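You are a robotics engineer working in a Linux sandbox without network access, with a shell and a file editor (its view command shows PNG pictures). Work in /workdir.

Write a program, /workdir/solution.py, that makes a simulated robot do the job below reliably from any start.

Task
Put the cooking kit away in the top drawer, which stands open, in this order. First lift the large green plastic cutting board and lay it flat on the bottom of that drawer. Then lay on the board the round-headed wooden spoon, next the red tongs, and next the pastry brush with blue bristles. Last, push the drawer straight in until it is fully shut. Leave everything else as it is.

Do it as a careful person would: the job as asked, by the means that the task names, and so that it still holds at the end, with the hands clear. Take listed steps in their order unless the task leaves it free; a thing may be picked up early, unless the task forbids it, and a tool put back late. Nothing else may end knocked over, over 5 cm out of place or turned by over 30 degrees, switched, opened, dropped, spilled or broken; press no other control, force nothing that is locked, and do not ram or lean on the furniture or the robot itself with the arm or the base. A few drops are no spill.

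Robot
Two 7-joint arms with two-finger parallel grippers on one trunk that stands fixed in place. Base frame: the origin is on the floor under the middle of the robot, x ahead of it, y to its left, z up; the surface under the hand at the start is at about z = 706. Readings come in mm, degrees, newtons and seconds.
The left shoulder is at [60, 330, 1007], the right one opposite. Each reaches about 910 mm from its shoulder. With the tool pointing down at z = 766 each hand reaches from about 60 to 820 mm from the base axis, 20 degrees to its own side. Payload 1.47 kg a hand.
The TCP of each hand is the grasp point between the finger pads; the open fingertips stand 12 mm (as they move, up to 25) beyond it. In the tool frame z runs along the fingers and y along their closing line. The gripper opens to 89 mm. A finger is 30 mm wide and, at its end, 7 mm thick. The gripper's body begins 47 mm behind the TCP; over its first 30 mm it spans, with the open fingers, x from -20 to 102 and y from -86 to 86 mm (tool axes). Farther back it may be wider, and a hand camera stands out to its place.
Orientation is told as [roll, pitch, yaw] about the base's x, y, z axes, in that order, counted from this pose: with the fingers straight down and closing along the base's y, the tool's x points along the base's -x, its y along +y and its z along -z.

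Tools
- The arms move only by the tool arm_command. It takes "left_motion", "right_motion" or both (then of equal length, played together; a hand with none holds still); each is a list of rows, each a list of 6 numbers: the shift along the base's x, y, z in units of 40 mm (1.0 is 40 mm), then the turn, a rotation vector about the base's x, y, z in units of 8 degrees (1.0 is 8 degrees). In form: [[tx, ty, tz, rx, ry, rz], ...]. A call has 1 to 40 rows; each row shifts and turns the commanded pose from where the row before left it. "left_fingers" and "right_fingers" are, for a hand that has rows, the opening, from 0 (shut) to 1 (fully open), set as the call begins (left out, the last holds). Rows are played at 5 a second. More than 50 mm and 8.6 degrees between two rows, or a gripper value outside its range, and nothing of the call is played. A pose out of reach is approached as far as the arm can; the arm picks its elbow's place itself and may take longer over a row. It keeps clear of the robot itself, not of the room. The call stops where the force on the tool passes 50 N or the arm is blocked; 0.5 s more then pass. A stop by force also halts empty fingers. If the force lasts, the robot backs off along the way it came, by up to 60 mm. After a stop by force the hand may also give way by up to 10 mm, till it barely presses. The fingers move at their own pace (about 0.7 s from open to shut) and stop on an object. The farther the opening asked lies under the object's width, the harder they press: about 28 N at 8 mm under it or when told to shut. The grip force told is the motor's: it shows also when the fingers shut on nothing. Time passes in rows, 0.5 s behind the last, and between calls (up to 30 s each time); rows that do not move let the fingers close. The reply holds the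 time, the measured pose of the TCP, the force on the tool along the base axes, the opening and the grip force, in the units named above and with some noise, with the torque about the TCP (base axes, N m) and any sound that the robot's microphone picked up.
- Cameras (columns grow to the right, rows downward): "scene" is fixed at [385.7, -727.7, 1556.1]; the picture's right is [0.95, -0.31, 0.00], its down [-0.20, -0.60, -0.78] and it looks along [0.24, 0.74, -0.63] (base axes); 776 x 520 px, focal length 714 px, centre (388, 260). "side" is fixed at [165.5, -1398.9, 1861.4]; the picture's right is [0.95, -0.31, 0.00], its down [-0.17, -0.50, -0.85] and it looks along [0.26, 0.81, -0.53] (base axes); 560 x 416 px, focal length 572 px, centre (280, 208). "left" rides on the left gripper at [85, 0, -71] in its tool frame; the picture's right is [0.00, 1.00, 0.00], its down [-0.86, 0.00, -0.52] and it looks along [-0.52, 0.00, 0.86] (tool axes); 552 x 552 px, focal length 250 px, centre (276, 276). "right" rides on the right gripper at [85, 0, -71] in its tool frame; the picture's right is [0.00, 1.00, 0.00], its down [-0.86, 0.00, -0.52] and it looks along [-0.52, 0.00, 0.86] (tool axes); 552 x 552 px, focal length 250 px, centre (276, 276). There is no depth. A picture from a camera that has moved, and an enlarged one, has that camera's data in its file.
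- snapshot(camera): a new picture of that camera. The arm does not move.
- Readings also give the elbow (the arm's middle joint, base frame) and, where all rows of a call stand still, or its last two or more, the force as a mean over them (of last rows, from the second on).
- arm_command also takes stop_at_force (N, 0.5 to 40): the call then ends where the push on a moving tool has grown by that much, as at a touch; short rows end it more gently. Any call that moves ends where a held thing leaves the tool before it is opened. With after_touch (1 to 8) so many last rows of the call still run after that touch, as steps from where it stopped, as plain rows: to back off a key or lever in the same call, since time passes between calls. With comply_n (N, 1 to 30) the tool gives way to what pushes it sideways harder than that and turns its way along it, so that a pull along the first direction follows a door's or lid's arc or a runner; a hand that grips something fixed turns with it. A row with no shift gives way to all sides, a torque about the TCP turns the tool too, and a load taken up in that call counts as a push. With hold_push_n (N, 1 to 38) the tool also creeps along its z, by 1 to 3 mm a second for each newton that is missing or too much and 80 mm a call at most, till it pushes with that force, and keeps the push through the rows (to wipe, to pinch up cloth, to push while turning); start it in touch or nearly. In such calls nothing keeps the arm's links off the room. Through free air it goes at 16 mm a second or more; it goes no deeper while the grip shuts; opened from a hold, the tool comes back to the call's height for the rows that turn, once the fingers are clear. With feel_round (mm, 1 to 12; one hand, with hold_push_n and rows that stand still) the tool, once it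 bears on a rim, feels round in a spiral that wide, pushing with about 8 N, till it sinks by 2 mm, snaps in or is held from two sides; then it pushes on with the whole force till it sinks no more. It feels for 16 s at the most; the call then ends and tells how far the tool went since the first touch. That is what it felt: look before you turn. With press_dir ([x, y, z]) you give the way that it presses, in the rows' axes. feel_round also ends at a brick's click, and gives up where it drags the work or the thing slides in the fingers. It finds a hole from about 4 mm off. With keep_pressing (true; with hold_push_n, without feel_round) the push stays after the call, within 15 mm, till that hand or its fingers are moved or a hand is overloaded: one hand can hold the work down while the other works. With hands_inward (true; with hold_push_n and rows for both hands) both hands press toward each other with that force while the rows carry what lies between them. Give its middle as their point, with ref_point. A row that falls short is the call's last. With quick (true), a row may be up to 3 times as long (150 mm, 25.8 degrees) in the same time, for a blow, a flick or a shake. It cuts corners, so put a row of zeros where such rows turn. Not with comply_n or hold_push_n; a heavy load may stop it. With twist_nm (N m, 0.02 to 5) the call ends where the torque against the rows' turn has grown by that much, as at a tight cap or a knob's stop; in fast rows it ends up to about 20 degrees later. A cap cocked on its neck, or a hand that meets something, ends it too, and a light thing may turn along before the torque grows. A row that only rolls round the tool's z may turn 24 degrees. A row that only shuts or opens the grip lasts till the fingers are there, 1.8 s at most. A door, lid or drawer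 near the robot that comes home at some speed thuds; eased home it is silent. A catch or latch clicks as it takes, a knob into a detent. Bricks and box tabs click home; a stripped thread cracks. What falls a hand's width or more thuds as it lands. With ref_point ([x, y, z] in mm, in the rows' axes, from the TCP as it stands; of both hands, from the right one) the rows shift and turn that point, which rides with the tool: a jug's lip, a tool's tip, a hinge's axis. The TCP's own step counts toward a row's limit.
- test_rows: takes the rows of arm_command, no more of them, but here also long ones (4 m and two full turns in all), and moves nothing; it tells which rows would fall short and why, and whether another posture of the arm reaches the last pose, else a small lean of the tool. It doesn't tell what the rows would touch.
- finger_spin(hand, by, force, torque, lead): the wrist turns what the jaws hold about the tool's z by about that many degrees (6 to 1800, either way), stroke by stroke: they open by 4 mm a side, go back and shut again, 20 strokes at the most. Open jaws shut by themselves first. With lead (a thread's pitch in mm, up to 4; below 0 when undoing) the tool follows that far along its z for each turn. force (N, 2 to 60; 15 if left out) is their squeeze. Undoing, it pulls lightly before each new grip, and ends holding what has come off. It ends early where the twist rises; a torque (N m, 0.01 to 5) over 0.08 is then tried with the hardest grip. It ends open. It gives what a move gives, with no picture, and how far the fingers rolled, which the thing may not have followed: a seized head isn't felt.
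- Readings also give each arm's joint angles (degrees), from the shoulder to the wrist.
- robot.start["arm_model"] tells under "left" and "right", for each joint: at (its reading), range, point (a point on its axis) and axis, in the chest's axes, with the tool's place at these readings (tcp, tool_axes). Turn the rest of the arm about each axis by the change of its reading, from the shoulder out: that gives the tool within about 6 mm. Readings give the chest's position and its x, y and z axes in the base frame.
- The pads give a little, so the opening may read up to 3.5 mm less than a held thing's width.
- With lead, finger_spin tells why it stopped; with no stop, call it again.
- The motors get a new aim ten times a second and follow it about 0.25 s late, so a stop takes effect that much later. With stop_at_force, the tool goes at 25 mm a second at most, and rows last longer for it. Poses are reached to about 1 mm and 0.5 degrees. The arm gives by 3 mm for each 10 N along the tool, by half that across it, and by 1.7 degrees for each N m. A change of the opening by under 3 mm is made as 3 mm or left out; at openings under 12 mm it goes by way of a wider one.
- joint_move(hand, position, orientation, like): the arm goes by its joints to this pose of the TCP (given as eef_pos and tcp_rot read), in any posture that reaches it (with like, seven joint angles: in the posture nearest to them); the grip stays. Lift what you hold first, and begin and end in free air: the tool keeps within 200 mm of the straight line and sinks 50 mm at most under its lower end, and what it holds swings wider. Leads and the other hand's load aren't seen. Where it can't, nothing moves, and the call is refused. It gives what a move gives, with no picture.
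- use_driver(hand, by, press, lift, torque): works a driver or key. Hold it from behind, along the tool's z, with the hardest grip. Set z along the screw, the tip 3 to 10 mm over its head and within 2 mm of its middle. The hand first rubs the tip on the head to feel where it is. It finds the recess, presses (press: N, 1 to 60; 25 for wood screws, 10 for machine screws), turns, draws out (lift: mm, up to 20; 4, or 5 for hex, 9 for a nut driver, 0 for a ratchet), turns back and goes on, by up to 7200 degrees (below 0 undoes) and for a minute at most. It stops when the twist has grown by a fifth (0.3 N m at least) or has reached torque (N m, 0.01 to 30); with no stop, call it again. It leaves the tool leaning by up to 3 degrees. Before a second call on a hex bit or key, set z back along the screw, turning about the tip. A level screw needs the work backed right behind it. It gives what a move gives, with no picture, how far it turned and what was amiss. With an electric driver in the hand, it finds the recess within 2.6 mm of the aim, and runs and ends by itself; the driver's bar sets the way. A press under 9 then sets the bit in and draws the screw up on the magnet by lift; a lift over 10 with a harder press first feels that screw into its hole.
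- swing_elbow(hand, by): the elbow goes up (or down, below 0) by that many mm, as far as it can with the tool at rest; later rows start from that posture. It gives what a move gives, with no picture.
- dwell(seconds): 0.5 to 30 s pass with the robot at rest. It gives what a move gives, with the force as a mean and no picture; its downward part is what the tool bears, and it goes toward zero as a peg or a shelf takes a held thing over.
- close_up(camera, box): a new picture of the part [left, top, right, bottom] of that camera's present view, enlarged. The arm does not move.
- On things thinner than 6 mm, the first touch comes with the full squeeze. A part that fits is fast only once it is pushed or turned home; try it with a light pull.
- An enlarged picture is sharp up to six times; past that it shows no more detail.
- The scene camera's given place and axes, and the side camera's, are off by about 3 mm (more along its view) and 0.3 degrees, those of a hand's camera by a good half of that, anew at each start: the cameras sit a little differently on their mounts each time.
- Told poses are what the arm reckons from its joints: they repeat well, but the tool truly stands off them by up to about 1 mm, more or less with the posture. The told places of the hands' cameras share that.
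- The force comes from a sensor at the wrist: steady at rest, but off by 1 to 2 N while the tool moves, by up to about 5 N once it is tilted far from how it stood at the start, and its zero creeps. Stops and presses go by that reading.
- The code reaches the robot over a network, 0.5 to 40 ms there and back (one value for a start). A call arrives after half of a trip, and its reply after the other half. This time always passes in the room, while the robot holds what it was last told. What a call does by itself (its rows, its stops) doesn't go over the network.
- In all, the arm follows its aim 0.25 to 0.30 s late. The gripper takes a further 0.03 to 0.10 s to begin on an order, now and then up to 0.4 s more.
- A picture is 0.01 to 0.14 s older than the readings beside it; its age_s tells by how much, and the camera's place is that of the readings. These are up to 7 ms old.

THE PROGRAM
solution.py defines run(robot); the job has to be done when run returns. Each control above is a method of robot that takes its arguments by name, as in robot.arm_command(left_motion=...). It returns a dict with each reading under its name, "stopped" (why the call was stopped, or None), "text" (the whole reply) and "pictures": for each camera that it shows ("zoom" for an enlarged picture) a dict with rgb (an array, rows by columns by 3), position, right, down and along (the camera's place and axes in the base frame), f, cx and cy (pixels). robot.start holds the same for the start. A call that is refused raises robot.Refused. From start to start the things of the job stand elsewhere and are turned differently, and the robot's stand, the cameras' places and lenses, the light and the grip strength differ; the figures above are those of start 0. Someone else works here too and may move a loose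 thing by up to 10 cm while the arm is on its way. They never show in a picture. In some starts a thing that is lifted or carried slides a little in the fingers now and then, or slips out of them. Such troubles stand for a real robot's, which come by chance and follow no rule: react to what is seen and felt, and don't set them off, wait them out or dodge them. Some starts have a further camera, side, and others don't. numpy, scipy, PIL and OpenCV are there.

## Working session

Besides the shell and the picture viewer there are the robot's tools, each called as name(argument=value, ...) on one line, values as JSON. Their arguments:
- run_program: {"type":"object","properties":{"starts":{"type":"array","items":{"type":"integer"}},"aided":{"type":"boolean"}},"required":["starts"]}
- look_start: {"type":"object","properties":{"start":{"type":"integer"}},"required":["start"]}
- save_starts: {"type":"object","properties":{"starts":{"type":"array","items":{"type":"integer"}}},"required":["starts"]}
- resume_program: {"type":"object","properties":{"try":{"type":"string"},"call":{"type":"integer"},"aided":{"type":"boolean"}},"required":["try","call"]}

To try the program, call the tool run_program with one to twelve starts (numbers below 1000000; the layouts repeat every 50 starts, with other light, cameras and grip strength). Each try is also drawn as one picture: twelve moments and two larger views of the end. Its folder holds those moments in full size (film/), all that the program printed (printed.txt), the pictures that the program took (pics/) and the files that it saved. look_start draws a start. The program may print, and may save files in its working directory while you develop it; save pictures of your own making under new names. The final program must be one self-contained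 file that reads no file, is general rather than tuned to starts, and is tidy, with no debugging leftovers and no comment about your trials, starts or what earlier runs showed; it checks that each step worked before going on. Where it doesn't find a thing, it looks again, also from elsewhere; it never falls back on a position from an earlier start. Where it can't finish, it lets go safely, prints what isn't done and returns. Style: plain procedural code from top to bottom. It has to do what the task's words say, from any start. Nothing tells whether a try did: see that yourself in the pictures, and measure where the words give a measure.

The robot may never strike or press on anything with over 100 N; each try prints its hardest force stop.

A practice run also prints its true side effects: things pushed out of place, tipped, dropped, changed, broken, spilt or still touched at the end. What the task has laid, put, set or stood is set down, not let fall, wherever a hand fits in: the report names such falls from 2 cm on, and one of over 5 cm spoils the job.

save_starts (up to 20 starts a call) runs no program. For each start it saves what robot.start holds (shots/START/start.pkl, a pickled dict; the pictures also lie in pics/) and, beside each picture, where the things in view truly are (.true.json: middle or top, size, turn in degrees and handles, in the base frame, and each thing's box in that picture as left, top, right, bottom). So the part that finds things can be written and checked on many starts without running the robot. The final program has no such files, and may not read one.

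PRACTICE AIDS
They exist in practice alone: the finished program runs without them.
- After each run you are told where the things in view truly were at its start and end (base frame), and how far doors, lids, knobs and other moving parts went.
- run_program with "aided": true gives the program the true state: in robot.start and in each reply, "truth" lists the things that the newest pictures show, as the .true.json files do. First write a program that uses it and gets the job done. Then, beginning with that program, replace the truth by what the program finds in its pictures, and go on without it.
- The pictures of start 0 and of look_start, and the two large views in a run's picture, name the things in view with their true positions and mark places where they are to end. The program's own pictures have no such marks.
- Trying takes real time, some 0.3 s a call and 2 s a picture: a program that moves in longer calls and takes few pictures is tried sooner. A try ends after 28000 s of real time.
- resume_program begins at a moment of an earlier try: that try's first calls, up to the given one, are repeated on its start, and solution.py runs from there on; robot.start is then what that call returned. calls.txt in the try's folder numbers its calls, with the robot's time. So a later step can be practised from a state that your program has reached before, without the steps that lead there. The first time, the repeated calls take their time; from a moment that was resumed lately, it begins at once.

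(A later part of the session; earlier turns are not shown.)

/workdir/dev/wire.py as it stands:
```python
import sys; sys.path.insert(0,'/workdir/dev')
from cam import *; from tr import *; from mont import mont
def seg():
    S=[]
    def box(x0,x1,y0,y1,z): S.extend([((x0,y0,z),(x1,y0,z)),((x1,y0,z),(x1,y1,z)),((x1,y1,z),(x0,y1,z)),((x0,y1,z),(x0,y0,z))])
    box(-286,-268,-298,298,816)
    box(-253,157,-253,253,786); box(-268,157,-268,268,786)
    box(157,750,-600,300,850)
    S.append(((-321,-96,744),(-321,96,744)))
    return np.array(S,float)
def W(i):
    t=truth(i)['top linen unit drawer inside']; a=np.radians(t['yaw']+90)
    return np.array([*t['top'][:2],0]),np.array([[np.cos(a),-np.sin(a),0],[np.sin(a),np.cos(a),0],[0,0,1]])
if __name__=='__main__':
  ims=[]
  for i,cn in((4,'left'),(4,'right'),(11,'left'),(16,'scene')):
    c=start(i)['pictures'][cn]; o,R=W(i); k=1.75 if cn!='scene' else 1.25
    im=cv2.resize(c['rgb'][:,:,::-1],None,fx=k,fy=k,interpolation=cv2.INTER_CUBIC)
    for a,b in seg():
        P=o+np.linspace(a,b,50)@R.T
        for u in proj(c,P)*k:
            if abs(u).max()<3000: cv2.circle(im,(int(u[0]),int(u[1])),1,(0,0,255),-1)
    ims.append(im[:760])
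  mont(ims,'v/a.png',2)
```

```bash
cd /workdir && cat src/50_steps.py src/60_utensils.py src/70_run.py
```

```text
# ---------------------------------------------------------------- keeping track of things

def find_drawer(job):
    """Sets the room frame by the open drawer, looking from ever more places till it is plain to see."""
    robot = job["robot"]
    pictures = [robot.start["pictures"][camera] for camera in (*HANDS, "scene")]
    for hand in HANDS:
        park(job, hand)
    for swing in (0, 35, -35):
        for hand in HANDS if swing else ():
            pose = tool_pose(job, hand)
            move(job, hand, [pose_at(pose[:3, 3], leaning(swing, 35))])
        pictures += [robot.snapshot(camera=camera)["pictures"][camera] for camera in (*HANDS, "scene")]
        room = find_room([in_frame(picture, np.zeros(3), np.eye(3)) for picture in pictures])
        if room:
            origin, yaw, job["panel"] = room
            set_room(job, origin, yaw)
            return True
    return False


def supports(job, name):
    """Where a thing may lie: each level, with the low and high corner of the area for its middle."""
    drawer = (job["panel"] + INSIDE_FRONT, -INSIDE_HALF), (40, INSIDE_HALF)
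    if name == "board":
        return [(PILE_Z, (0, -200), (420, COUNTER_END_V)), (BOTTOM_Z, *drawer)]
    levels = [(COUNTER_Z, (-20, -420), (550, COUNTER_END_V)), (BOTTOM_Z + BOARD_THICK, *drawer)]
    if "pile" in job:
        levels.append((PILE_Z, job["pile"] - PILE_HALF, job["pile"] + PILE_HALF))
    return levels


def survey(job, pictures):
    """Notes the place of each thing that the pictures show well, and gives the names of those."""
    seen = []
    for name in ("board", *UTENSILS):
        place, share = fit_thing(pictures, name, supports(job, name))
        if share > WELL_SEEN:
            job["places"][name] = place
            seen.append(name)
    return seen


def find(job, name):
    """A thing's present place: by the fixed cameras, else by a hand's, taken over one spot after another."""
    spots = [job["places"][name][:3]] if name in job["places"] else []
    spots += [(150, -120, COUNTER_Z), (-170, 0, BOTTOM_Z), (330, -60, COUNTER_Z), (150, 150, COUNTER_Z)]
    if name in survey(job, look(job, job["fixed cameras"])):
        return job["places"][name]
    for spot in spots:
        if name in survey(job, look_at(job, np.array(spot, float))):
            return job["places"][name]
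    raise Setback(f"the {name} is nowhere to be seen")


def outline(name):
    """Points round a thing's top and underside, in its own frame."""
    return np.vstack([points[weights > 0] for points, weights in stencil(name).values()])[::7]


def utensil_boxes(job, but=None):
    """Small boxes that fill the utensils where they were last seen."""
    points = [placed(outline(name)[::3], place) for name, place in job["places"].items() if name not in ("board", but)]
    return [(point - [7, 7, 30], point + [7, 7, 7]) for point in np.vstack(points)] if points else []


# ---------------------------------------------------------------- the board

def board_option(job, hand, side, along, end_u, end_v):
    """A course that takes the board by its near edge and leaves that edge at end_u, end_v on the drawer's bottom."""
    place = job["places"]["board"]
    facing = wrap(place[3] + 90, 180)
    ahead, left = heading(facing), heading(facing + 90)
    edge = place[:3] - BOARD_WIDE / 2 * ahead + along * left + (BOARD_THICK / 2 - 2) * UP

    def level(yaw, pitch):
        return leaning(yaw, 90 - pitch) @ turn("z", 90 * side)

    def by_far_edge(u, v, z, pitch):
        axes = level(0, pitch)
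        return pose_at([u, v + along, z] - (BOARD_WIDE - BOARD_BITE) * axes[:, 2], axes)

    def by_lower_tip(u, z, pitch):
        axes = level(0, pitch)
        upward = np.cross(axes[:, 2], [0, 1, 0])
        tip = np.array([u, end_v + along, z])
        return pose_at(tip - tip_reach(BOARD_LET_GO) * axes[:, 2] + (BOARD_LET_GO / 2 + 7) * upward, axes)

    ready, nip = (pose_at(edge + by * ahead + rise * UP, level(facing, 4)) for by, rise in ((-60, 4), (2, 0)))
    course = [aloft(job, hand, pose_at(edge - 110 * ahead, level(facing, 30))), ready, nip,
              pose_at(edge + 2 * ahead + 40 * UP, level(facing, 1)),
              by_far_edge(170, (2 * edge[1] + end_v) / 3 - along * 2 / 3, PILE_Z + 35, 6),
              by_far_edge(60, (edge[1] + 2 * end_v) / 3 - along / 3, PILE_Z + 15, 16),
              by_far_edge(end_u + 190, end_v, COUNTER_Z + 35, 30),
              by_far_edge(end_u + 192, end_v, BOTTOM_Z + 45, 40), by_far_edge(end_u + 192, end_v, BOTTOM_Z - 15, 40),
              by_lower_tip(end_u, BOTTOM_Z + 12, 40), by_lower_tip(end_u, BOTTOM_Z + 4, 62),
              by_lower_tip(end_u - 12, BOTTOM_Z + 60, 62)]
    course.append(aloft(job, hand, course[-1]))
    return {"hand": hand, "course": course, "opening": [BOARD_OPEN] * 3 + [BOARD_THICK] * 6 + [BOARD_LET_GO] * 4,
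            "cost": abs(along) + abs(end_u + 262) + abs(end_v) / 4, "choice": (hand, side, along, end_u, end_v)}


def grip_board(job, hand, ready, nip):
    """Nips the little that overhangs the pile, draws the board out by it, and grips it again deeply."""
    ahead = heading(bearing(nip[:3, 2]))
    flat = pose_at(nip[:3, 3], Rotation.from_rotvec(-3 * np.cross(UP, ahead), degrees=True).as_matrix() @ nip[:3, :3])
    move(job, hand, [ready])
    if move(job, hand, [nip], pace=8, touch=5):
        move(job, hand, [ready], pace=20)
        raise Setback("the fingers met something before the board's edge")
    move(job, hand, [shifted(flat, UP)], opening=0, pace=2)
    if abs(set_jaws(job, hand, 0) - BOARD_THICK) > 5:
        set_jaws(job, hand, BOARD_OPEN)
        move(job, hand, [ready], pace=20)
        raise Setback("the fingers didn't close on the board")
    move(job, hand, [shifted(flat, (2 - BOARD_BITE) * ahead + 2 * UP)], pace=7)
    move(job, hand, [shifted(nip, (2 - BOARD_BITE) * ahead - UP)], opening=BOARD_OPEN, pace=1)
    move(job, hand, [shifted(nip, -UP)], pace=8, touch=6)
    move(job, hand, [flat], opening=0, pace=2)
    if abs(set_jaws(job, hand, 0) - BOARD_THICK) > 5:
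        set_jaws(job, hand, BOARD_OPEN)
        move(job, hand, [shifted(ready, -BOARD_BITE * ahead)], pace=20)
        raise Setback("the fingers didn't close on the board")


def board_is_in(job):
    corners = placed(outline("board"), job["places"]["board"])
    return corners[:, 2].max() < RIM_Z and np.abs(corners[:, 1]).max() < INSIDE_HALF + 5


def stow_board(job):
    place = find(job, "board")
    job.setdefault("pile", place[:2])
    if "board" not in survey(job, look_at(job, place[:3] - [60, 0, 0])):
        raise Setback("the board isn't where it seemed to be")
    if board_is_in(job):
        return True
    choices = itertools.product(HANDS, (1, -1), (0, -15, 15, -30, 30), (-262, -250, -238), (0, -35, 35))
    boxes = surroundings(job) + utensil_boxes(job)
    plans = workable(job, [board_option(job, *choice) for choice in choices], boxes)
    if not plans:
        raise Setback("neither arm can take the board where it lies")
    hand = plans[0]["hand"]
    _, ready, nip, lifted, *way, touch, low, tipped, out, high = plans[0]["course"]
    take_turn(job, plans[0])
    move(job, hand, [ready], opening=BOARD_OPEN, pace=25)
    grip_board(job, hand, ready, nip)
    move(job, hand, [lifted], pace=7)
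    move(job, hand, way, pace=18)
    move(job, hand, [touch], pace=5, touch=2.5)
    pose = tool_pose(job, hand)
    back, upward = -pose[:3, 2], np.cross(pose[:3, 2], [0, 1, 0])
    move(job, hand, [shifted(pose, 5 * upward)], opening=22, pace=1.5)
    move(job, hand, [shifted(pose, 22 * upward + 20 * back)], opening=BOARD_LET_GO, pace=6)
    move(job, hand, [low], pace=9)
    move(job, hand, [tipped], pace=10)
    move(job, hand, [out, high], pace=25)
    return False


# ---------------------------------------------------------------- the utensils

def half_width(name, low, high):
    """The greatest half width of a thing between two points of its length."""
    points = outline(name)
    return np.abs(points[(points[:, 0] > low) & (points[:, 0] < high), 1]).max(initial=0) + 2


def grip_options(job, name, hands):
    """Ways to take a utensil from above: the hand leans along it, and the fingertips just clear what it lies on."""
    place, (first, last, balance) = job["places"][name], GRIP_RANGE[name]
    options = []
    for x in np.arange(first, last + 1, 15.0):
        width = 2 * half_width(name, x - 22, x + 22)
        opening = min(width + 16, FULL_OPEN)
        for hand, end, tilt in itertools.product(hands, (0, 180), (0, 15, 30, 40, 50, 60)):
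            axes = leaning(place[3] + end, tilt)
            lowest = placed(np.array([x, 0, 1.5]), place)
            grip = pose_at(lowest - axes @ [-15 if tilt else 0, 0, tip_reach(12)], axes)
            hover = shifted(grip, 75 * UP - tilt / 3 * heading(place[3] + end))
            options.append({"hand": hand, "course": [aloft(job, hand, hover), hover, grip], "opening": opening,
                            "cost": abs(x - balance) / 4 + abs(tilt - 15) / 5, "x": x})
    return options


def finger_room(job, name, option):
    """How far the open hand, about to grip, stays from the other utensils."""
    balls = hand_balls(option["opening"])
    clearance = box_clearance(carried(option["course"][2], balls[:, :3]), utensil_boxes(job, but=name))
    return (clearance - balls[:, 3]).min() + 5


def slots(job, name):
    """The places on the board that are meant for this utensil, with a cost for each."""
    board = job["places"]["board"]
    facing = wrap(board[3] + 90, 180)
    return [(np.array([*(board[:3] + (SLOT[name] - inward) * heading(facing) + along * heading(facing + 90)
                         + BOARD_THICK * UP), facing + end]), inward + abs(along) / 5)
            for end in (-90, 90) for inward in (0, 12) for along in (0, -25, 25)]


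def stages(job, name, hand):
    """Free places on the counter that are nearer to this hand's shoulder than the utensil is now."""
    place, shoulder = job["places"][name], job["arms"][hand]["shoulder"]
    boxes = counter_boxes(job)[1:] + utensil_boxes(job, but=name)
    points, found = outline(name), []
    for u, v, swing in itertools.product(range(70, 330, 30), range(-240, 200, 30), (0, -15, 15, -35, 35, -60, 60, -90, 90)):
        stage = np.array([u, v, COUNTER_Z, place[3] + swing])
        gain = np.linalg.norm(place[:2] - shoulder[:2]) - np.linalg.norm(stage[:2] - shoulder[:2])
        if gain > 40 and placed(points, stage)[:, 0].min() > -40:
            askew = abs(wrap(stage[3] - bearing(stage[:3] - shoulder), 180))
            found.append((stage, (askew + abs(swing) / 3) / 5 - min(gain, 200) / 5))
    room = box_clearance(np.array([placed(points, stage) for stage, _ in found]), boxes).min(axis=1) if found else []
    return sorted((stage for stage, free in zip(found, room) if free > 18), key=lambda stage: stage[1])[:10]


def carry_options(job, name, grip, goals, lifts):
    """A grip's course carried on to each goal, at each height from which the utensil clears all on its way."""
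    place, pose = job["places"][name], grip["course"][2]
    hold = np.linalg.inv(frame_of(place)) @ pose
    load = carried(np.linalg.inv(hold), outline(name)[::3])
    boxes, options = surroundings(job), []
    for (goal, cost), lift in itertools.product(goals, lifts):
        down = frame_of(goal) @ hold
        rise = max(place[2], goal[2]) + lift - place[2]
        lifted = shifted(pose, rise * UP)
        above = shifted(down, (lifted - down)[2, 3] * UP)
        gate = between(lifted, above, 0.5)
        if goal[2] < RIM_Z < place[2]:
            gate = shifted(lifted, [min(place[0], 30) - place[0], np.clip(place[1], -130, 130) - place[1], 0])
        way = [between(a, b, share) for a, b in ((lifted, gate), (gate, above), (above, down))
               for share in np.linspace(0, 0.95, 8)]
        if box_clearance(carried(np.array(way), load), boxes).min() > 0:
            course = grip["course"] + [lifted, gate, above, down, shifted(above, 40 * UP)]
            options.append(dict(grip, course=course, cost=grip["total"] + cost + lift / 10, goal=goal))
    return options


def plan_carry(job, name, hand=None):
    """The best way to lay a utensil on the board, else nearer by; with a hand given, from where that hand stands."""
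    options = grip_options(job, name, [hand] if hand else HANDS)
    for option in options:
        option["cost"] += 6 * max(4 - finger_room(job, name, option), 0)
        if hand:
            option["course"][0], option["posture"] = tool_pose(job, hand), joint_angles(job, hand)
            distance, angle = gap_between(*option["course"][:2])
            option["cost"] += min(distance / 5 + angle, 25)
    boxes = surroundings(job)
    grips = workable(job, options, boxes, wanted=24)[:24]
    if not hand:
        grips = [{key: value for key, value in grip.items() if key != "posture"} for grip in grips]
    goals = slots(job, name)
    plans = workable(job, [o for grip in grips for o in carry_options(job, name, grip, goals, (50, 90, 140))], boxes)
    if not plans:
        goals = {own: stages(job, name, own) for own in {grip["hand"] for grip in grips}}
        options = [o for grip in grips for o in carry_options(job, name, grip, goals[grip["hand"]], (15, 45, 90))]
        plans = workable(job, options, boxes)
    return plans[0] if plans else None


def hover_over(job, name, plan):
    """Goes over the utensil and looks, till the plan made from that look begins right where the hand is."""
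    hand = plan["hand"]
    take_turn(job, plan)
    for _ in range(4):
        move(job, hand, [plan["course"][1]], opening=FULL_OPEN)
        if name not in survey(job, look(job, [hand, "scene"])):
            raise Setback(f"the {name} isn't where it was")
        plan = plan_carry(job, name, hand)
        if not plan:
            break
        if gap_between(*plan["course"][:2])[0] < 25:
            return plan
    raise Setback(f"the {name} can't be taken from here")


def carry(job, name, plan):
    hand = plan["hand"]
    _, hover, grip, lifted, gate, above, down, away = plan["course"]
    move(job, hand, [hover, shifted(grip, 35 * UP)], opening=plan["opening"], pace=15)
    if move(job, hand, [grip], pace=6, touch=3) and (tool_pose(job, hand) - grip)[2, 3] > 3:
        raise Setback(f"the fingers met something above the {name}")
    if set_jaws(job, hand, 0) < 5:
        set_jaws(job, hand, plan["opening"])
        raise Setback(f"the fingers missed the {name}")
    move(job, hand, [lifted], pace=12)
    move(job, hand, [gate, above, shifted(down, 15 * UP)], pace=25)
    move(job, hand, [shifted(down, -0.5 * UP)], pace=4, touch=3)
    set_jaws(job, hand, plan["opening"])
    job["places"][name] = plan["goal"]
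    move(job, hand, [shifted(down, 35 * UP)], pace=12)
    move(job, hand, [away])


def lies_on_board(job, name):
    points = carried(np.linalg.inv(frame_of(job["places"]["board"])), placed(outline(name), job["places"][name]))
    return bool((np.abs(points) < [BOARD_LONG / 2, BOARD_WIDE / 2, 50]).all())


def stow_utensil(job, name):
    find(job, name)
    plan = plan_carry(job, name)
    if not plan:
        raise Setback(f"neither arm can reach the {name}")
    plan = hover_over(job, name, plan)
    carry(job, name, plan)
    set_jaws(job, plan["hand"], FULL_OPEN)
    if name not in survey(job, look(job, [plan["hand"], "scene"])):
        find(job, name)
    rise(job, plan["hand"])
    return lies_on_board(job, name)


# ---------------------------------------------------------------- the drawer

def shut_option(job, hand, v, yaw, first_tilt):
    """A course on which the shut fingers' tips push the front panel straight in."""
    def by_tip(u, z, tilt):
        axes = leaning(yaw, tilt)
        return pose_at([u, v, z] - axes @ [15, 0, tip_reach(0)], axes)

    start, z = job["panel"] - 25, PANEL_Z - 26
    course = [by_tip(start, CLEAR_Z, first_tilt), by_tip(start, z, first_tilt), by_tip(min(start + 60, -40), z, first_tilt),
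              by_tip(-40, z, 52), by_tip(SHUT_U + 18, z, 52), by_tip(-60, z, 52), by_tip(-130, CLEAR_Z, 45)]
    return {"hand": hand, "course": course, "opening": 0, "cost": abs(v) / 10 + abs(yaw) / 3 + abs(first_tilt - 15) / 5}


def shut_drawer(job):
    choices = itertools.product(HANDS, (0, -60, 60, -130, 130), (0, -20, 20, -40, 40), (15, 0, 30))
    plans = workable(job, [shut_option(job, *choice) for choice in choices], [counter_boxes(job)[0]] + list(KEEP_OUT))
    if not plans:
        raise Setback("neither arm can push the drawer")
    hand = plans[0]["hand"]
    _, before, begun, near, home, back, high = plans[0]["course"]
    take_turn(job, plans[0])
    move(job, hand, [shifted(before, 45 * UP)], opening=0)
    if move(job, hand, [before], pace=6, touch=4):
        job["panel"] -= 25
        raise Setback("the fingers met the drawer's top")
    move(job, hand, [begun], pace=6)
    move(job, hand, [near], pace=14)
    touched = move(job, hand, [home], pace=4, touch=8)
    job["panel"] = carried(tool_pose(job, hand), np.array([[15, 0, tip_reach(0)]]))[0, 0]
    move(job, hand, [back], pace=15)
    move(job, hand, [high])
    return touched and job["panel"] > SHUT_U - 12


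# ---------------------------------------------------------------- the job

def run(robot):
    job = {"robot": robot, "reading": robot.start, "places": {},
           "fixed cameras": [camera for camera in robot.start["pictures"] if camera not in HANDS]}
    set_room(job, np.zeros(3), 0.0)
    steps = [("find the drawer", find_drawer, ()), ("lay the board in the drawer", stow_board, ())]
    steps += [(f"lay the {name} on the board", stow_utensil, (name,)) for name in UTENSILS]
    steps += [("shut the drawer", shut_drawer, ())]
    for number, (task, step, arguments) in enumerate(steps):
        for _ in range(ATTEMPTS):
            try:
                if step(job, *arguments):
                    print(f"Done: {task}.")
                    break
            except (Setback, robot.Refused) as setback:
                print(f"Setback: {setback}.")
                for hand in HANDS:
                    rise(job, hand)
        else:
            print("Not done: " + "; ".join(task for task, _, _ in steps[number:]) + ".")
            break
    for hand in HANDS:
        park(job, hand)
```

```bash
cd /workdir && cat dev/shim.py dev/fake.py dev/t_plan.py dev/lay.py dev/tr.py dev/t_all.py; ls runs v dev
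```

```text
# ---- development shim
np.set_printoptions(precision=1, suppress=True, linewidth=200)
_N={'board':'plastic board','spoon':'wooden spoon','tongs':'tongs','brush':'pastry brush'}
_truth={}
class _Log:
    def __init__(s,r):
        s._r=r; s.start=r.start; s.Refused=r.Refused; s.n=0
        for t in r.start.get('truth',[]): _truth[t['name']]=t
    def __getattr__(s,k):
        f=getattr(s._r,k)
        def g(**a):
            s.n+=1; r=f(**a)
            if r.get('truth'): 
                for t in r['truth']: _truth[t['name']]=dict(t,n=s.n)
            if 'left_eef_pos' in r and _job.get('arms'):
                h=a.get('hand') or ('left' if 'left_motion' in a else 'right'); j=dict(_job,reading=r); p=tool_pose(j,h)
                print(f"  [{s.n}] {r['clock']:.0f}s {k[:3]} {h[0]}",p[:3,3],f"t{np.degrees(np.arccos(-p[2,2])):.0f} y{bearing(p[:3,2]+0.01*p[:3,0]):.0f}",'F',np.array(r[h+'_force'])@_job['axes'],'w',r[h+'_gripper_width'],'q',np.round(r[h+'_joint angles']).astype(int),('like '+str(np.round(a['like']).astype(int))) if 'like' in a else '',(r['stopped'] or '')[:150], r['text'][r['text'].find('sound'):][:80] if 'sound' in r['text'] else '')
            return r
        return g
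_job={}
_set_room=set_room
def set_room(job,o,y):
    global _job; _job=job; _set_room(job,o,y)
    t=_truth.get('top linen unit drawer inside')
    if t and 'panel' in job: print('ROOM err',((o-t['top'])@job['axes'])[:2]-[157,0],round(y-t['yaw']-90,2),job['panel'])
_fit=fit_thing
def fit_thing(pictures,name,*a,**k):
    pl,sh=_fit(pictures,name,*a,**k); t=_truth.get(_N.get(name.split()[-1])); e=''
    if t:
        c=(t['centre']-_job['origin'])@_job['axes']; yaw=t['yaw']-bearing(_job['axes'][:,0])
        d=(pl[:3]-c)@turn('z',yaw)+([10,14,0] if name=='tongs' else 0)
        e=f"err {d[:2]} {wrap(pl[3]-yaw,180 if name=='board' else 360):.1f} true {c} tilt {t['tilt']} z {t['foot_top_z']} @{t.get('n')}"
    print('      see',name,pl,round(sh,2),e); return pl,sh
_plan=plan_carry
def plan_carry(job,name,*a,**k):
    p=_plan(job,name,*a,**k)
    print('   plan',name,p and (p['hand'],float(p['x']),round(np.degrees(np.arccos(-p['course'][2][2,2]))),str(p['goal']),round(p['total'])));return p
_run=run
def run(robot):
    _run(_Log(robot))
import sys,time; sys.path.insert(0,'/workdir/dev')
import sol; from sol import *; from tr import *; from wire import W
np.set_printoptions(precision=1,suppress=True,linewidth=170)
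N={'board':'plastic board','spoon':'wooden spoon','tongs':'tongs','brush':'pastry brush'}
class Rb: pass
def fake(i):
    s=start(i);o,R=W(i);o=o+R[:,0]*157;T=truth(i);y0=np.degrees(np.arctan2(R[1,0],R[0,0]))
    rb=Rb();rb.start=s;job={'robot':rb,'reading':dict(s),'places':{},'panel':-439.}
    set_room(job,o,y0)
    for n in N:
        t=T[N[n]];c=(t['centre']-o)@R;yaw=t['yaw']-y0
        if n=='tongs': c=c-turn('z',yaw)@[10,14,0]
        job['places'][n]=np.array([c[0],c[1],912 if n=='board' else 850,yaw])
    job['pile']=job['places']['board'][:2].copy()
    def trav(job,plan): job['reading'][plan['hand']+'_joint angles']=plan['posture']
    sol.travel=trav
    for h in HANDS: park(job,h)
    return job
def why(job,opt,boxes):
    hand=opt['hand'];arm=job['arms'][hand];body=body_balls(job,hand);C=np.array(opt['course']);ws=np.broadcast_to(opt['opening'],len(C))
    for q in (postures(arm,C[:1])[0] if 'posture' not in opt else [opt['posture']]):
        q=q[None];out=[]
        for leg in range(len(C)-1):
            worst=[0,999,999,999,999];inf=['']*5
            for s in np.linspace(0,1,12):
                T=between(C[leg:leg+1],C[leg+1:leg+2],s);q=settle(arm,q,T,3)
                P,_,t=arm_at(arm,q);sp=np.minimum(q-arm['range'][:,0],arm['range'][:,1]-q)[0];sp[3]=min(sp[3],q[0,3]-ELBOW_STRAIGHT)
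                L,r=link_balls(P);g=hand_balls(ws[leg+1]);c=np.vstack([L[0],carried(t[0],g[:,:3])]);r=np.r_[r,g[:,3]]
                room=box_clearance(c,boxes)-r;b=(ball_clearance(c,body)-r)[4:]
                d=gap_between(t,T)[0][0]
                if d>2: out.append(f'{leg}:miss{d:.0f}')
                elif sp.min()<8: out.append(f'{leg}:J{sp.argmin()+1}')
                elif room.min()<0: out.append(f'{leg}:box b{room.argmin()} {room.min():.0f} {c[room.argmin()]}')
                elif b.min()<0: out.append(f'{leg}:body b{b.argmin()+4} {b.min():.0f}')
                else: continue
                break
        print('      ',q[0],out)
from fake import *
for i in map(int,sys.argv[1:]):
    job=fake(i);t=time.time()
    if i==0:
        for h in HANDS: print(job['reading'][h+'_joint angles'])
    ch=itertools.product(HANDS, (1, -1), (0, -15, 15, -30, 30), (-262, -250, -238), (0, -35, 35))
    P=workable(job,[board_option(job,*c) for c in ch],surroundings(job)+utensil_boxes(job))
    print(i,'board',(P[0]['choice'],round(P[0]['total']),P[0]['posture']) if P else None,round(time.time()-t,1))
    job['places']['board']=np.array([-124,0,705.5,90.])
    for n in UTENSILS:
        t=time.time();p=plan_carry(job,n)
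        print('   ',n,(p['hand'],p['x'],round(np.degrees(np.arccos(-p['course'][2][2,2]))),p['goal'],round(p['course'][3][2,3]-p['course'][2][2,3]),round(p['total']),p['posture']) if p else None,round(time.time()-t,1))
        if p and p['goal'][2]>800:
            job['places'][n]=p['goal'];p=plan_carry(job,n);print('       then',(p['hand'],p['x'],p['goal']) if p else None)
        job['places'][n]=slots(job,n)[0][0]
    t=time.time();ch=list(itertools.product(HANDS, (0, -60, 60, -130, 130), (0, -20, 20, -40, 40), (15, 0, 30)))
    P=workable(job, [dict(shut_option(job, *c),c=c) for c in ch], [counter_boxes(job)[0]] + list(KEEP_OUT))
    print('    shut',(P[0]['c'],round(P[0]['total']),P[0]['posture']) if P else None,round(time.time()-t,1))
import sys; sys.path.insert(0,'/workdir/dev')
from wire import *
for i in range(40):
    o,R=W(i);o=o+R[:,0]*157;T=truth(i);y0=np.degrees(np.arctan2(R[1,0],R[0,0]));s=start(i)
    print(i,'base',((-o)@R)[:2].round(),round(y0),'side' in s['pictures'],'cam',((s['pictures']['scene']['position']-o)@R).round(),end=' ')
    for n in('wooden spoon','tongs','pastry brush'):
        if n in T: print(n[-5:],((T[n]['centre']-o)@R)[:2].round(),round((T[n]['yaw']-y0+180)%360-180),end=' ')
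        else: print(n,'none',end=' ')
    print()
import json,pickle,glob,sys
def truth(i):
    T={}
    for f in glob.glob(f'/workdir/shots/{i}/pics/*.true.json'):
        for t in json.load(open(f))['things']: T[t['name']]=t
    return T
def start(i): return pickle.load(open(f'/workdir/shots/{i}/start.pkl','rb'))
if __name__=='__main__':
  for i in map(int,sys.argv[1:]):
    s=start(i);T=truth(i);P=s['pictures']
    print(i,'side' in P,s['left_eef_pos'],s['right_eef_pos'],s['chest position'][2],P['scene']['position'],P['scene']['f'],P['left']['f'])
    for n,t in T.items():
        print('    ',n[-7:],*[t.get(k) for k in('centre','top','yaw','tilt','foot_top_z','axis','now') if k in t])
import sys,time; sys.path.insert(0,'/workdir/dev')
from sol import *; from tr import *; from wire import W
N={'board':'plastic board','spoon':'wooden spoon','tongs':'tongs','brush':'pastry brush'}
for i in range(int(sys.argv[1]),40,2):
    s=start(i);o,R=W(i);o=o+R[:,0]*157;T=truth(i);y0=np.degrees(np.arctan2(R[1,0],R[0,0]))
    P=[]
    for k,p in s['pictures'].items():
        if k=='side':continue
        p=in_frame(p,o,R);p['layers']=colour_layers(p,k in HANDS);P.append(p)
    out=f'{i:2d} ';t0=time.time()
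    for n in N:
        pl,sh=fit_thing(P,n,[(911.5 if n=='board' else 850,(-30,-420),(540,300))])
        t=T[N[n]];c=(t['centre']-o)@R;yaw=t['yaw']-y0
        d=(pl[:3]-c)@turn('z',yaw)
        if n=='tongs': d+=[10,14,0]
        out+=f'{n} {d[0]:4.0f} {d[1]:4.0f} {wrap(pl[3]-yaw,180 if n=="board" else 360):5.1f} {sh:.2f} | '
    print(out,round(time.time()-t0,1))
dev:
__pycache__
base.py
cam.py
col.py
dims.py
fake.py
kin0.py
lay.py
mont.py
shim.py
sol.py
t.py
t_all.py
t_fit.py
t_plan.py
t_room.py
tr.py
wire.py
x1.py

runs:
003_start0
004_start0
005_start0
006_start0
007_start0
008_start0
009_start0
010_start0
011_start0
012_start0

v:
a.png
b.png
```

```bash
cd /workdir && ./mk && cd dev && python3 lay.py
```

```text
1085 solution.py
0 base [-670.   49.] 0 True cam [-284. -679. 1556.] spoon [204. -60.] -180 tongs [ 155. -177.] 0 brush [ 107. -271.] 172 
1 base [-670.   -1.] 0 True cam [  27.  -44. 1879.] spoon [61. 50.] -93 tongs [ 155. -177.] 0 brush [  94. -322.] 178 
2 base [-670.   -1.] 0 True cam [ 135. -216. 1876.] spoon [ 220. -138.] -177 tongs [123. -59.] -179 brush [  79. -260.] 165 
3 base [-670.   -1.] 0 True cam [  29. -178. 1864.] spoon [122. -47.] 3 tongs [ 103. -123.] 0 brush [  96. -288.] 18 
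4 base [-670. -251.] 0 True cam [ 265.   -6. 1858.] spoon [216. -69.] 13 tongs [ 155. -177.] 0 brush [  83. -327.] -175 
5 base [-670.  -51.] 0 True cam [  87.   26. 1851.] spoon [177. -76.] -176 tongs [ 155. -177.] 0 brush [ 120. -251.] 0 
6 base [-670.   49.] 0 True cam [-395. -157. 1794.] spoon [199. -66.] -176 tongs [ 112. -176.] 10 brush [ 120. -251.] 0 
7 base [-670.  149.] 0 True cam [  64.   26. 1855.] spoon [179. -81.] -8 tongs [ 145. -184.] -175 brush [ 120. -251.] 0 
8 base [-670.   49.] 0 True cam [ 146. -174. 1855.] spoon [203. -84.] 7 tongs [ 155. -176.] 0 brush [ 105. -276.] -155 
9 base [-670.   49.] 0 True cam [ 158.   80. 1928.] spoon [148. -97.] 179 tongs [ 155. -177.] 0 brush [ 120. -251.] 0 
10 base [-670. -151.] 0 True cam [ 244. -178. 1815.] spoon [144. -38.] -178 tongs [ 215. -150.] 168 brush [  75. -262.] -17 
11 base [-670. -351.] -45 True cam [ 293.  -80. 1870.] spoon [272. -66.] -7 tongs [ 156. -177.] 0 brush [ 121. -251.] 0 
12 base [-670.  249.] 0 True cam [ 142.  233. 1875.] spoon [303. -46.] -177 tongs [ 155. -177.] 0 brush [ 120. -251.] 0 
13 base [-670.  249.] 0 True cam [ 303. -106. 1859.] spoon [309. -55.] 170 tongs [ 172. -156.] 4 brush [  82. -298.] -180 
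14 base [-670.   99.] 0 True cam [-427.  -84. 1793.] spoon [177. -31.] -4 tongs [ 195. -147.] 14 brush [ 120. -251.] 0 
15 base [-670.   49.] 0 True cam [  62. -723. 1543.] spoon [ 213. -114.] -176 tongs [ 266. -208.] 179 brush [164. -34.] 8 
16 base [-720.   -1.] 0 True cam [ 106.   73. 1963.] spoon [383. -92.] -8 tongs [ 229. -201.] 176 brush [  80. -294.] 15 
17 base [-670.  -51.] 0 True cam [  69. -125. 1904.] spoon [256. -75.] -175 tongs [ 155. -177.] 0 brush [  97. -296.] 23 
18 base [-670.   49.] 0 True cam [ 251.  203. 2240.] spoon [410. -27.] 103 tongs [ 147. -189.] -176 brush [ 120. -251.] 0 
19 base [-670.   49.] 0 True cam [  94. -355. 1849.] spoon [313. -27.] 2 tongs [ 212. -173.] 4 brush [ 120. -251.] 0 
20 base [-720. -301.] -45 True cam [  65.   -8. 1953.] spoon [ 190. -121.] 0 tongs [ 353. -203.] 178 brush [  76. -318.] -174 
21 base [-670.   49.] 0 True cam [-292.   33. 1854.] spoon [165. -48.] -169 tongs [ 120. -198.] -3 brush [  90. -303.] -175 
22 base [-670.   99.] 0 True cam [  90.  220. 1916.] spoon [394. -90.] 110 tongs [ 24. -75.] 93 brush [ 120. -251.] 0 
23 base [-670. -351.] -45 True cam [ -35. -886. 1419.] spoon [219. -42.] -177 tongs [ 288. -173.] -179 brush [ 121. -251.] 0 
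24 base [-670.   49.] 0 True cam [-165. -594. 1708.] spoon [227. -62.] 170 tongs [ 155. -177.] 0 brush [  73. -286.] -155 
25 base [-670. -151.] 0 True cam [ 158.  -28. 1868.] spoon [203. -72.] -5 tongs [ 155. -176.] 0 brush [  87. -303.] 13 
26 base [-670.  -51.] 0 True cam [ 176.  174. 1826.] spoon [ 190. -121.] 0 tongs [ 155. -176.] 0 brush [ 105. -260.] -10 
27 base [-670.   49.] 0 True cam [  20. -220. 1828.] spoon [ 190. -121.] 0 tongs [ 155. -177.] 0 brush [129. -53.] -173 
28 base [-670.   49.] 0 True cam [-103. -112. 1943.] spoon [325. -53.] 8 tongs [ 318. -174.] 15 brush [  96. -303.] 162 
29 base [-670.   49.] 0 True cam [ 152. -194. 1813.] spoon [ 182. -103.] 1 tongs [ 155. -177.] 0 brush [ 120. -251.] 0 
30 base [-720. -301.] -45 True cam [-185.  242. 1894.] spoon [164. -91.] -3 tongs [ 378. -220.] -8 brush [ 102. -211.] 14 
31 base [-670.   99.] 0 True cam [-137.  -34. 1864.] spoon [186. -84.] -178 tongs [ 155. -177.] 0 brush [ 120. -251.] 0 
32 base [-670.   49.] 0 True cam [  84. -195. 1832.] spoon [190. -62.] -175 tongs [  99. -152.] -5 brush [ 120. -251.] 0 
33 base [-720. -301.] -45 True cam [  32. -124. 1920.] spoon [ 296. -102.] 1 tongs [ 155. -176.] 0 brush [  94. -244.] -178 
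34 base [-720. -101.] 0 True cam [ 145. -256. 1820.] spoon [169. -61.] -173 tongs [ 155. -177.] 0 brush [  79. -287.] -9 
35 base [-670.   49.] 0 True cam [  -84. -1010.  1765.] spoon [ 190. -121.] 0 tongs [251. -44.] 173 brush [  72. -254.] -17 
36 base [-670. -151.] 0 True cam [ 166.   26. 1855.] spoon [ 130. -107.] 177 tongs [ 128. -183.] 178 brush [  97. -294.] -157 
37 base [-670.  -51.] 0 True cam [ 277.   90. 1793.] spoon [150. -81.] -170 tongs [ 155. -176.] 0 brush [ 120. -251.] 0 
38 base [-670. -351.] -45 True cam [  51.   54. 1905.] spoon [356. -22.] -96 tongs [126. -92.] 149 brush [  95. -267.] 159 
39 base [-670.  -51.] 0 True cam [ 104. -174. 1869.] spoon [195. -70.] 173 tongs [ 180. -219.] 2 brush [  81. -317.] 9 
```

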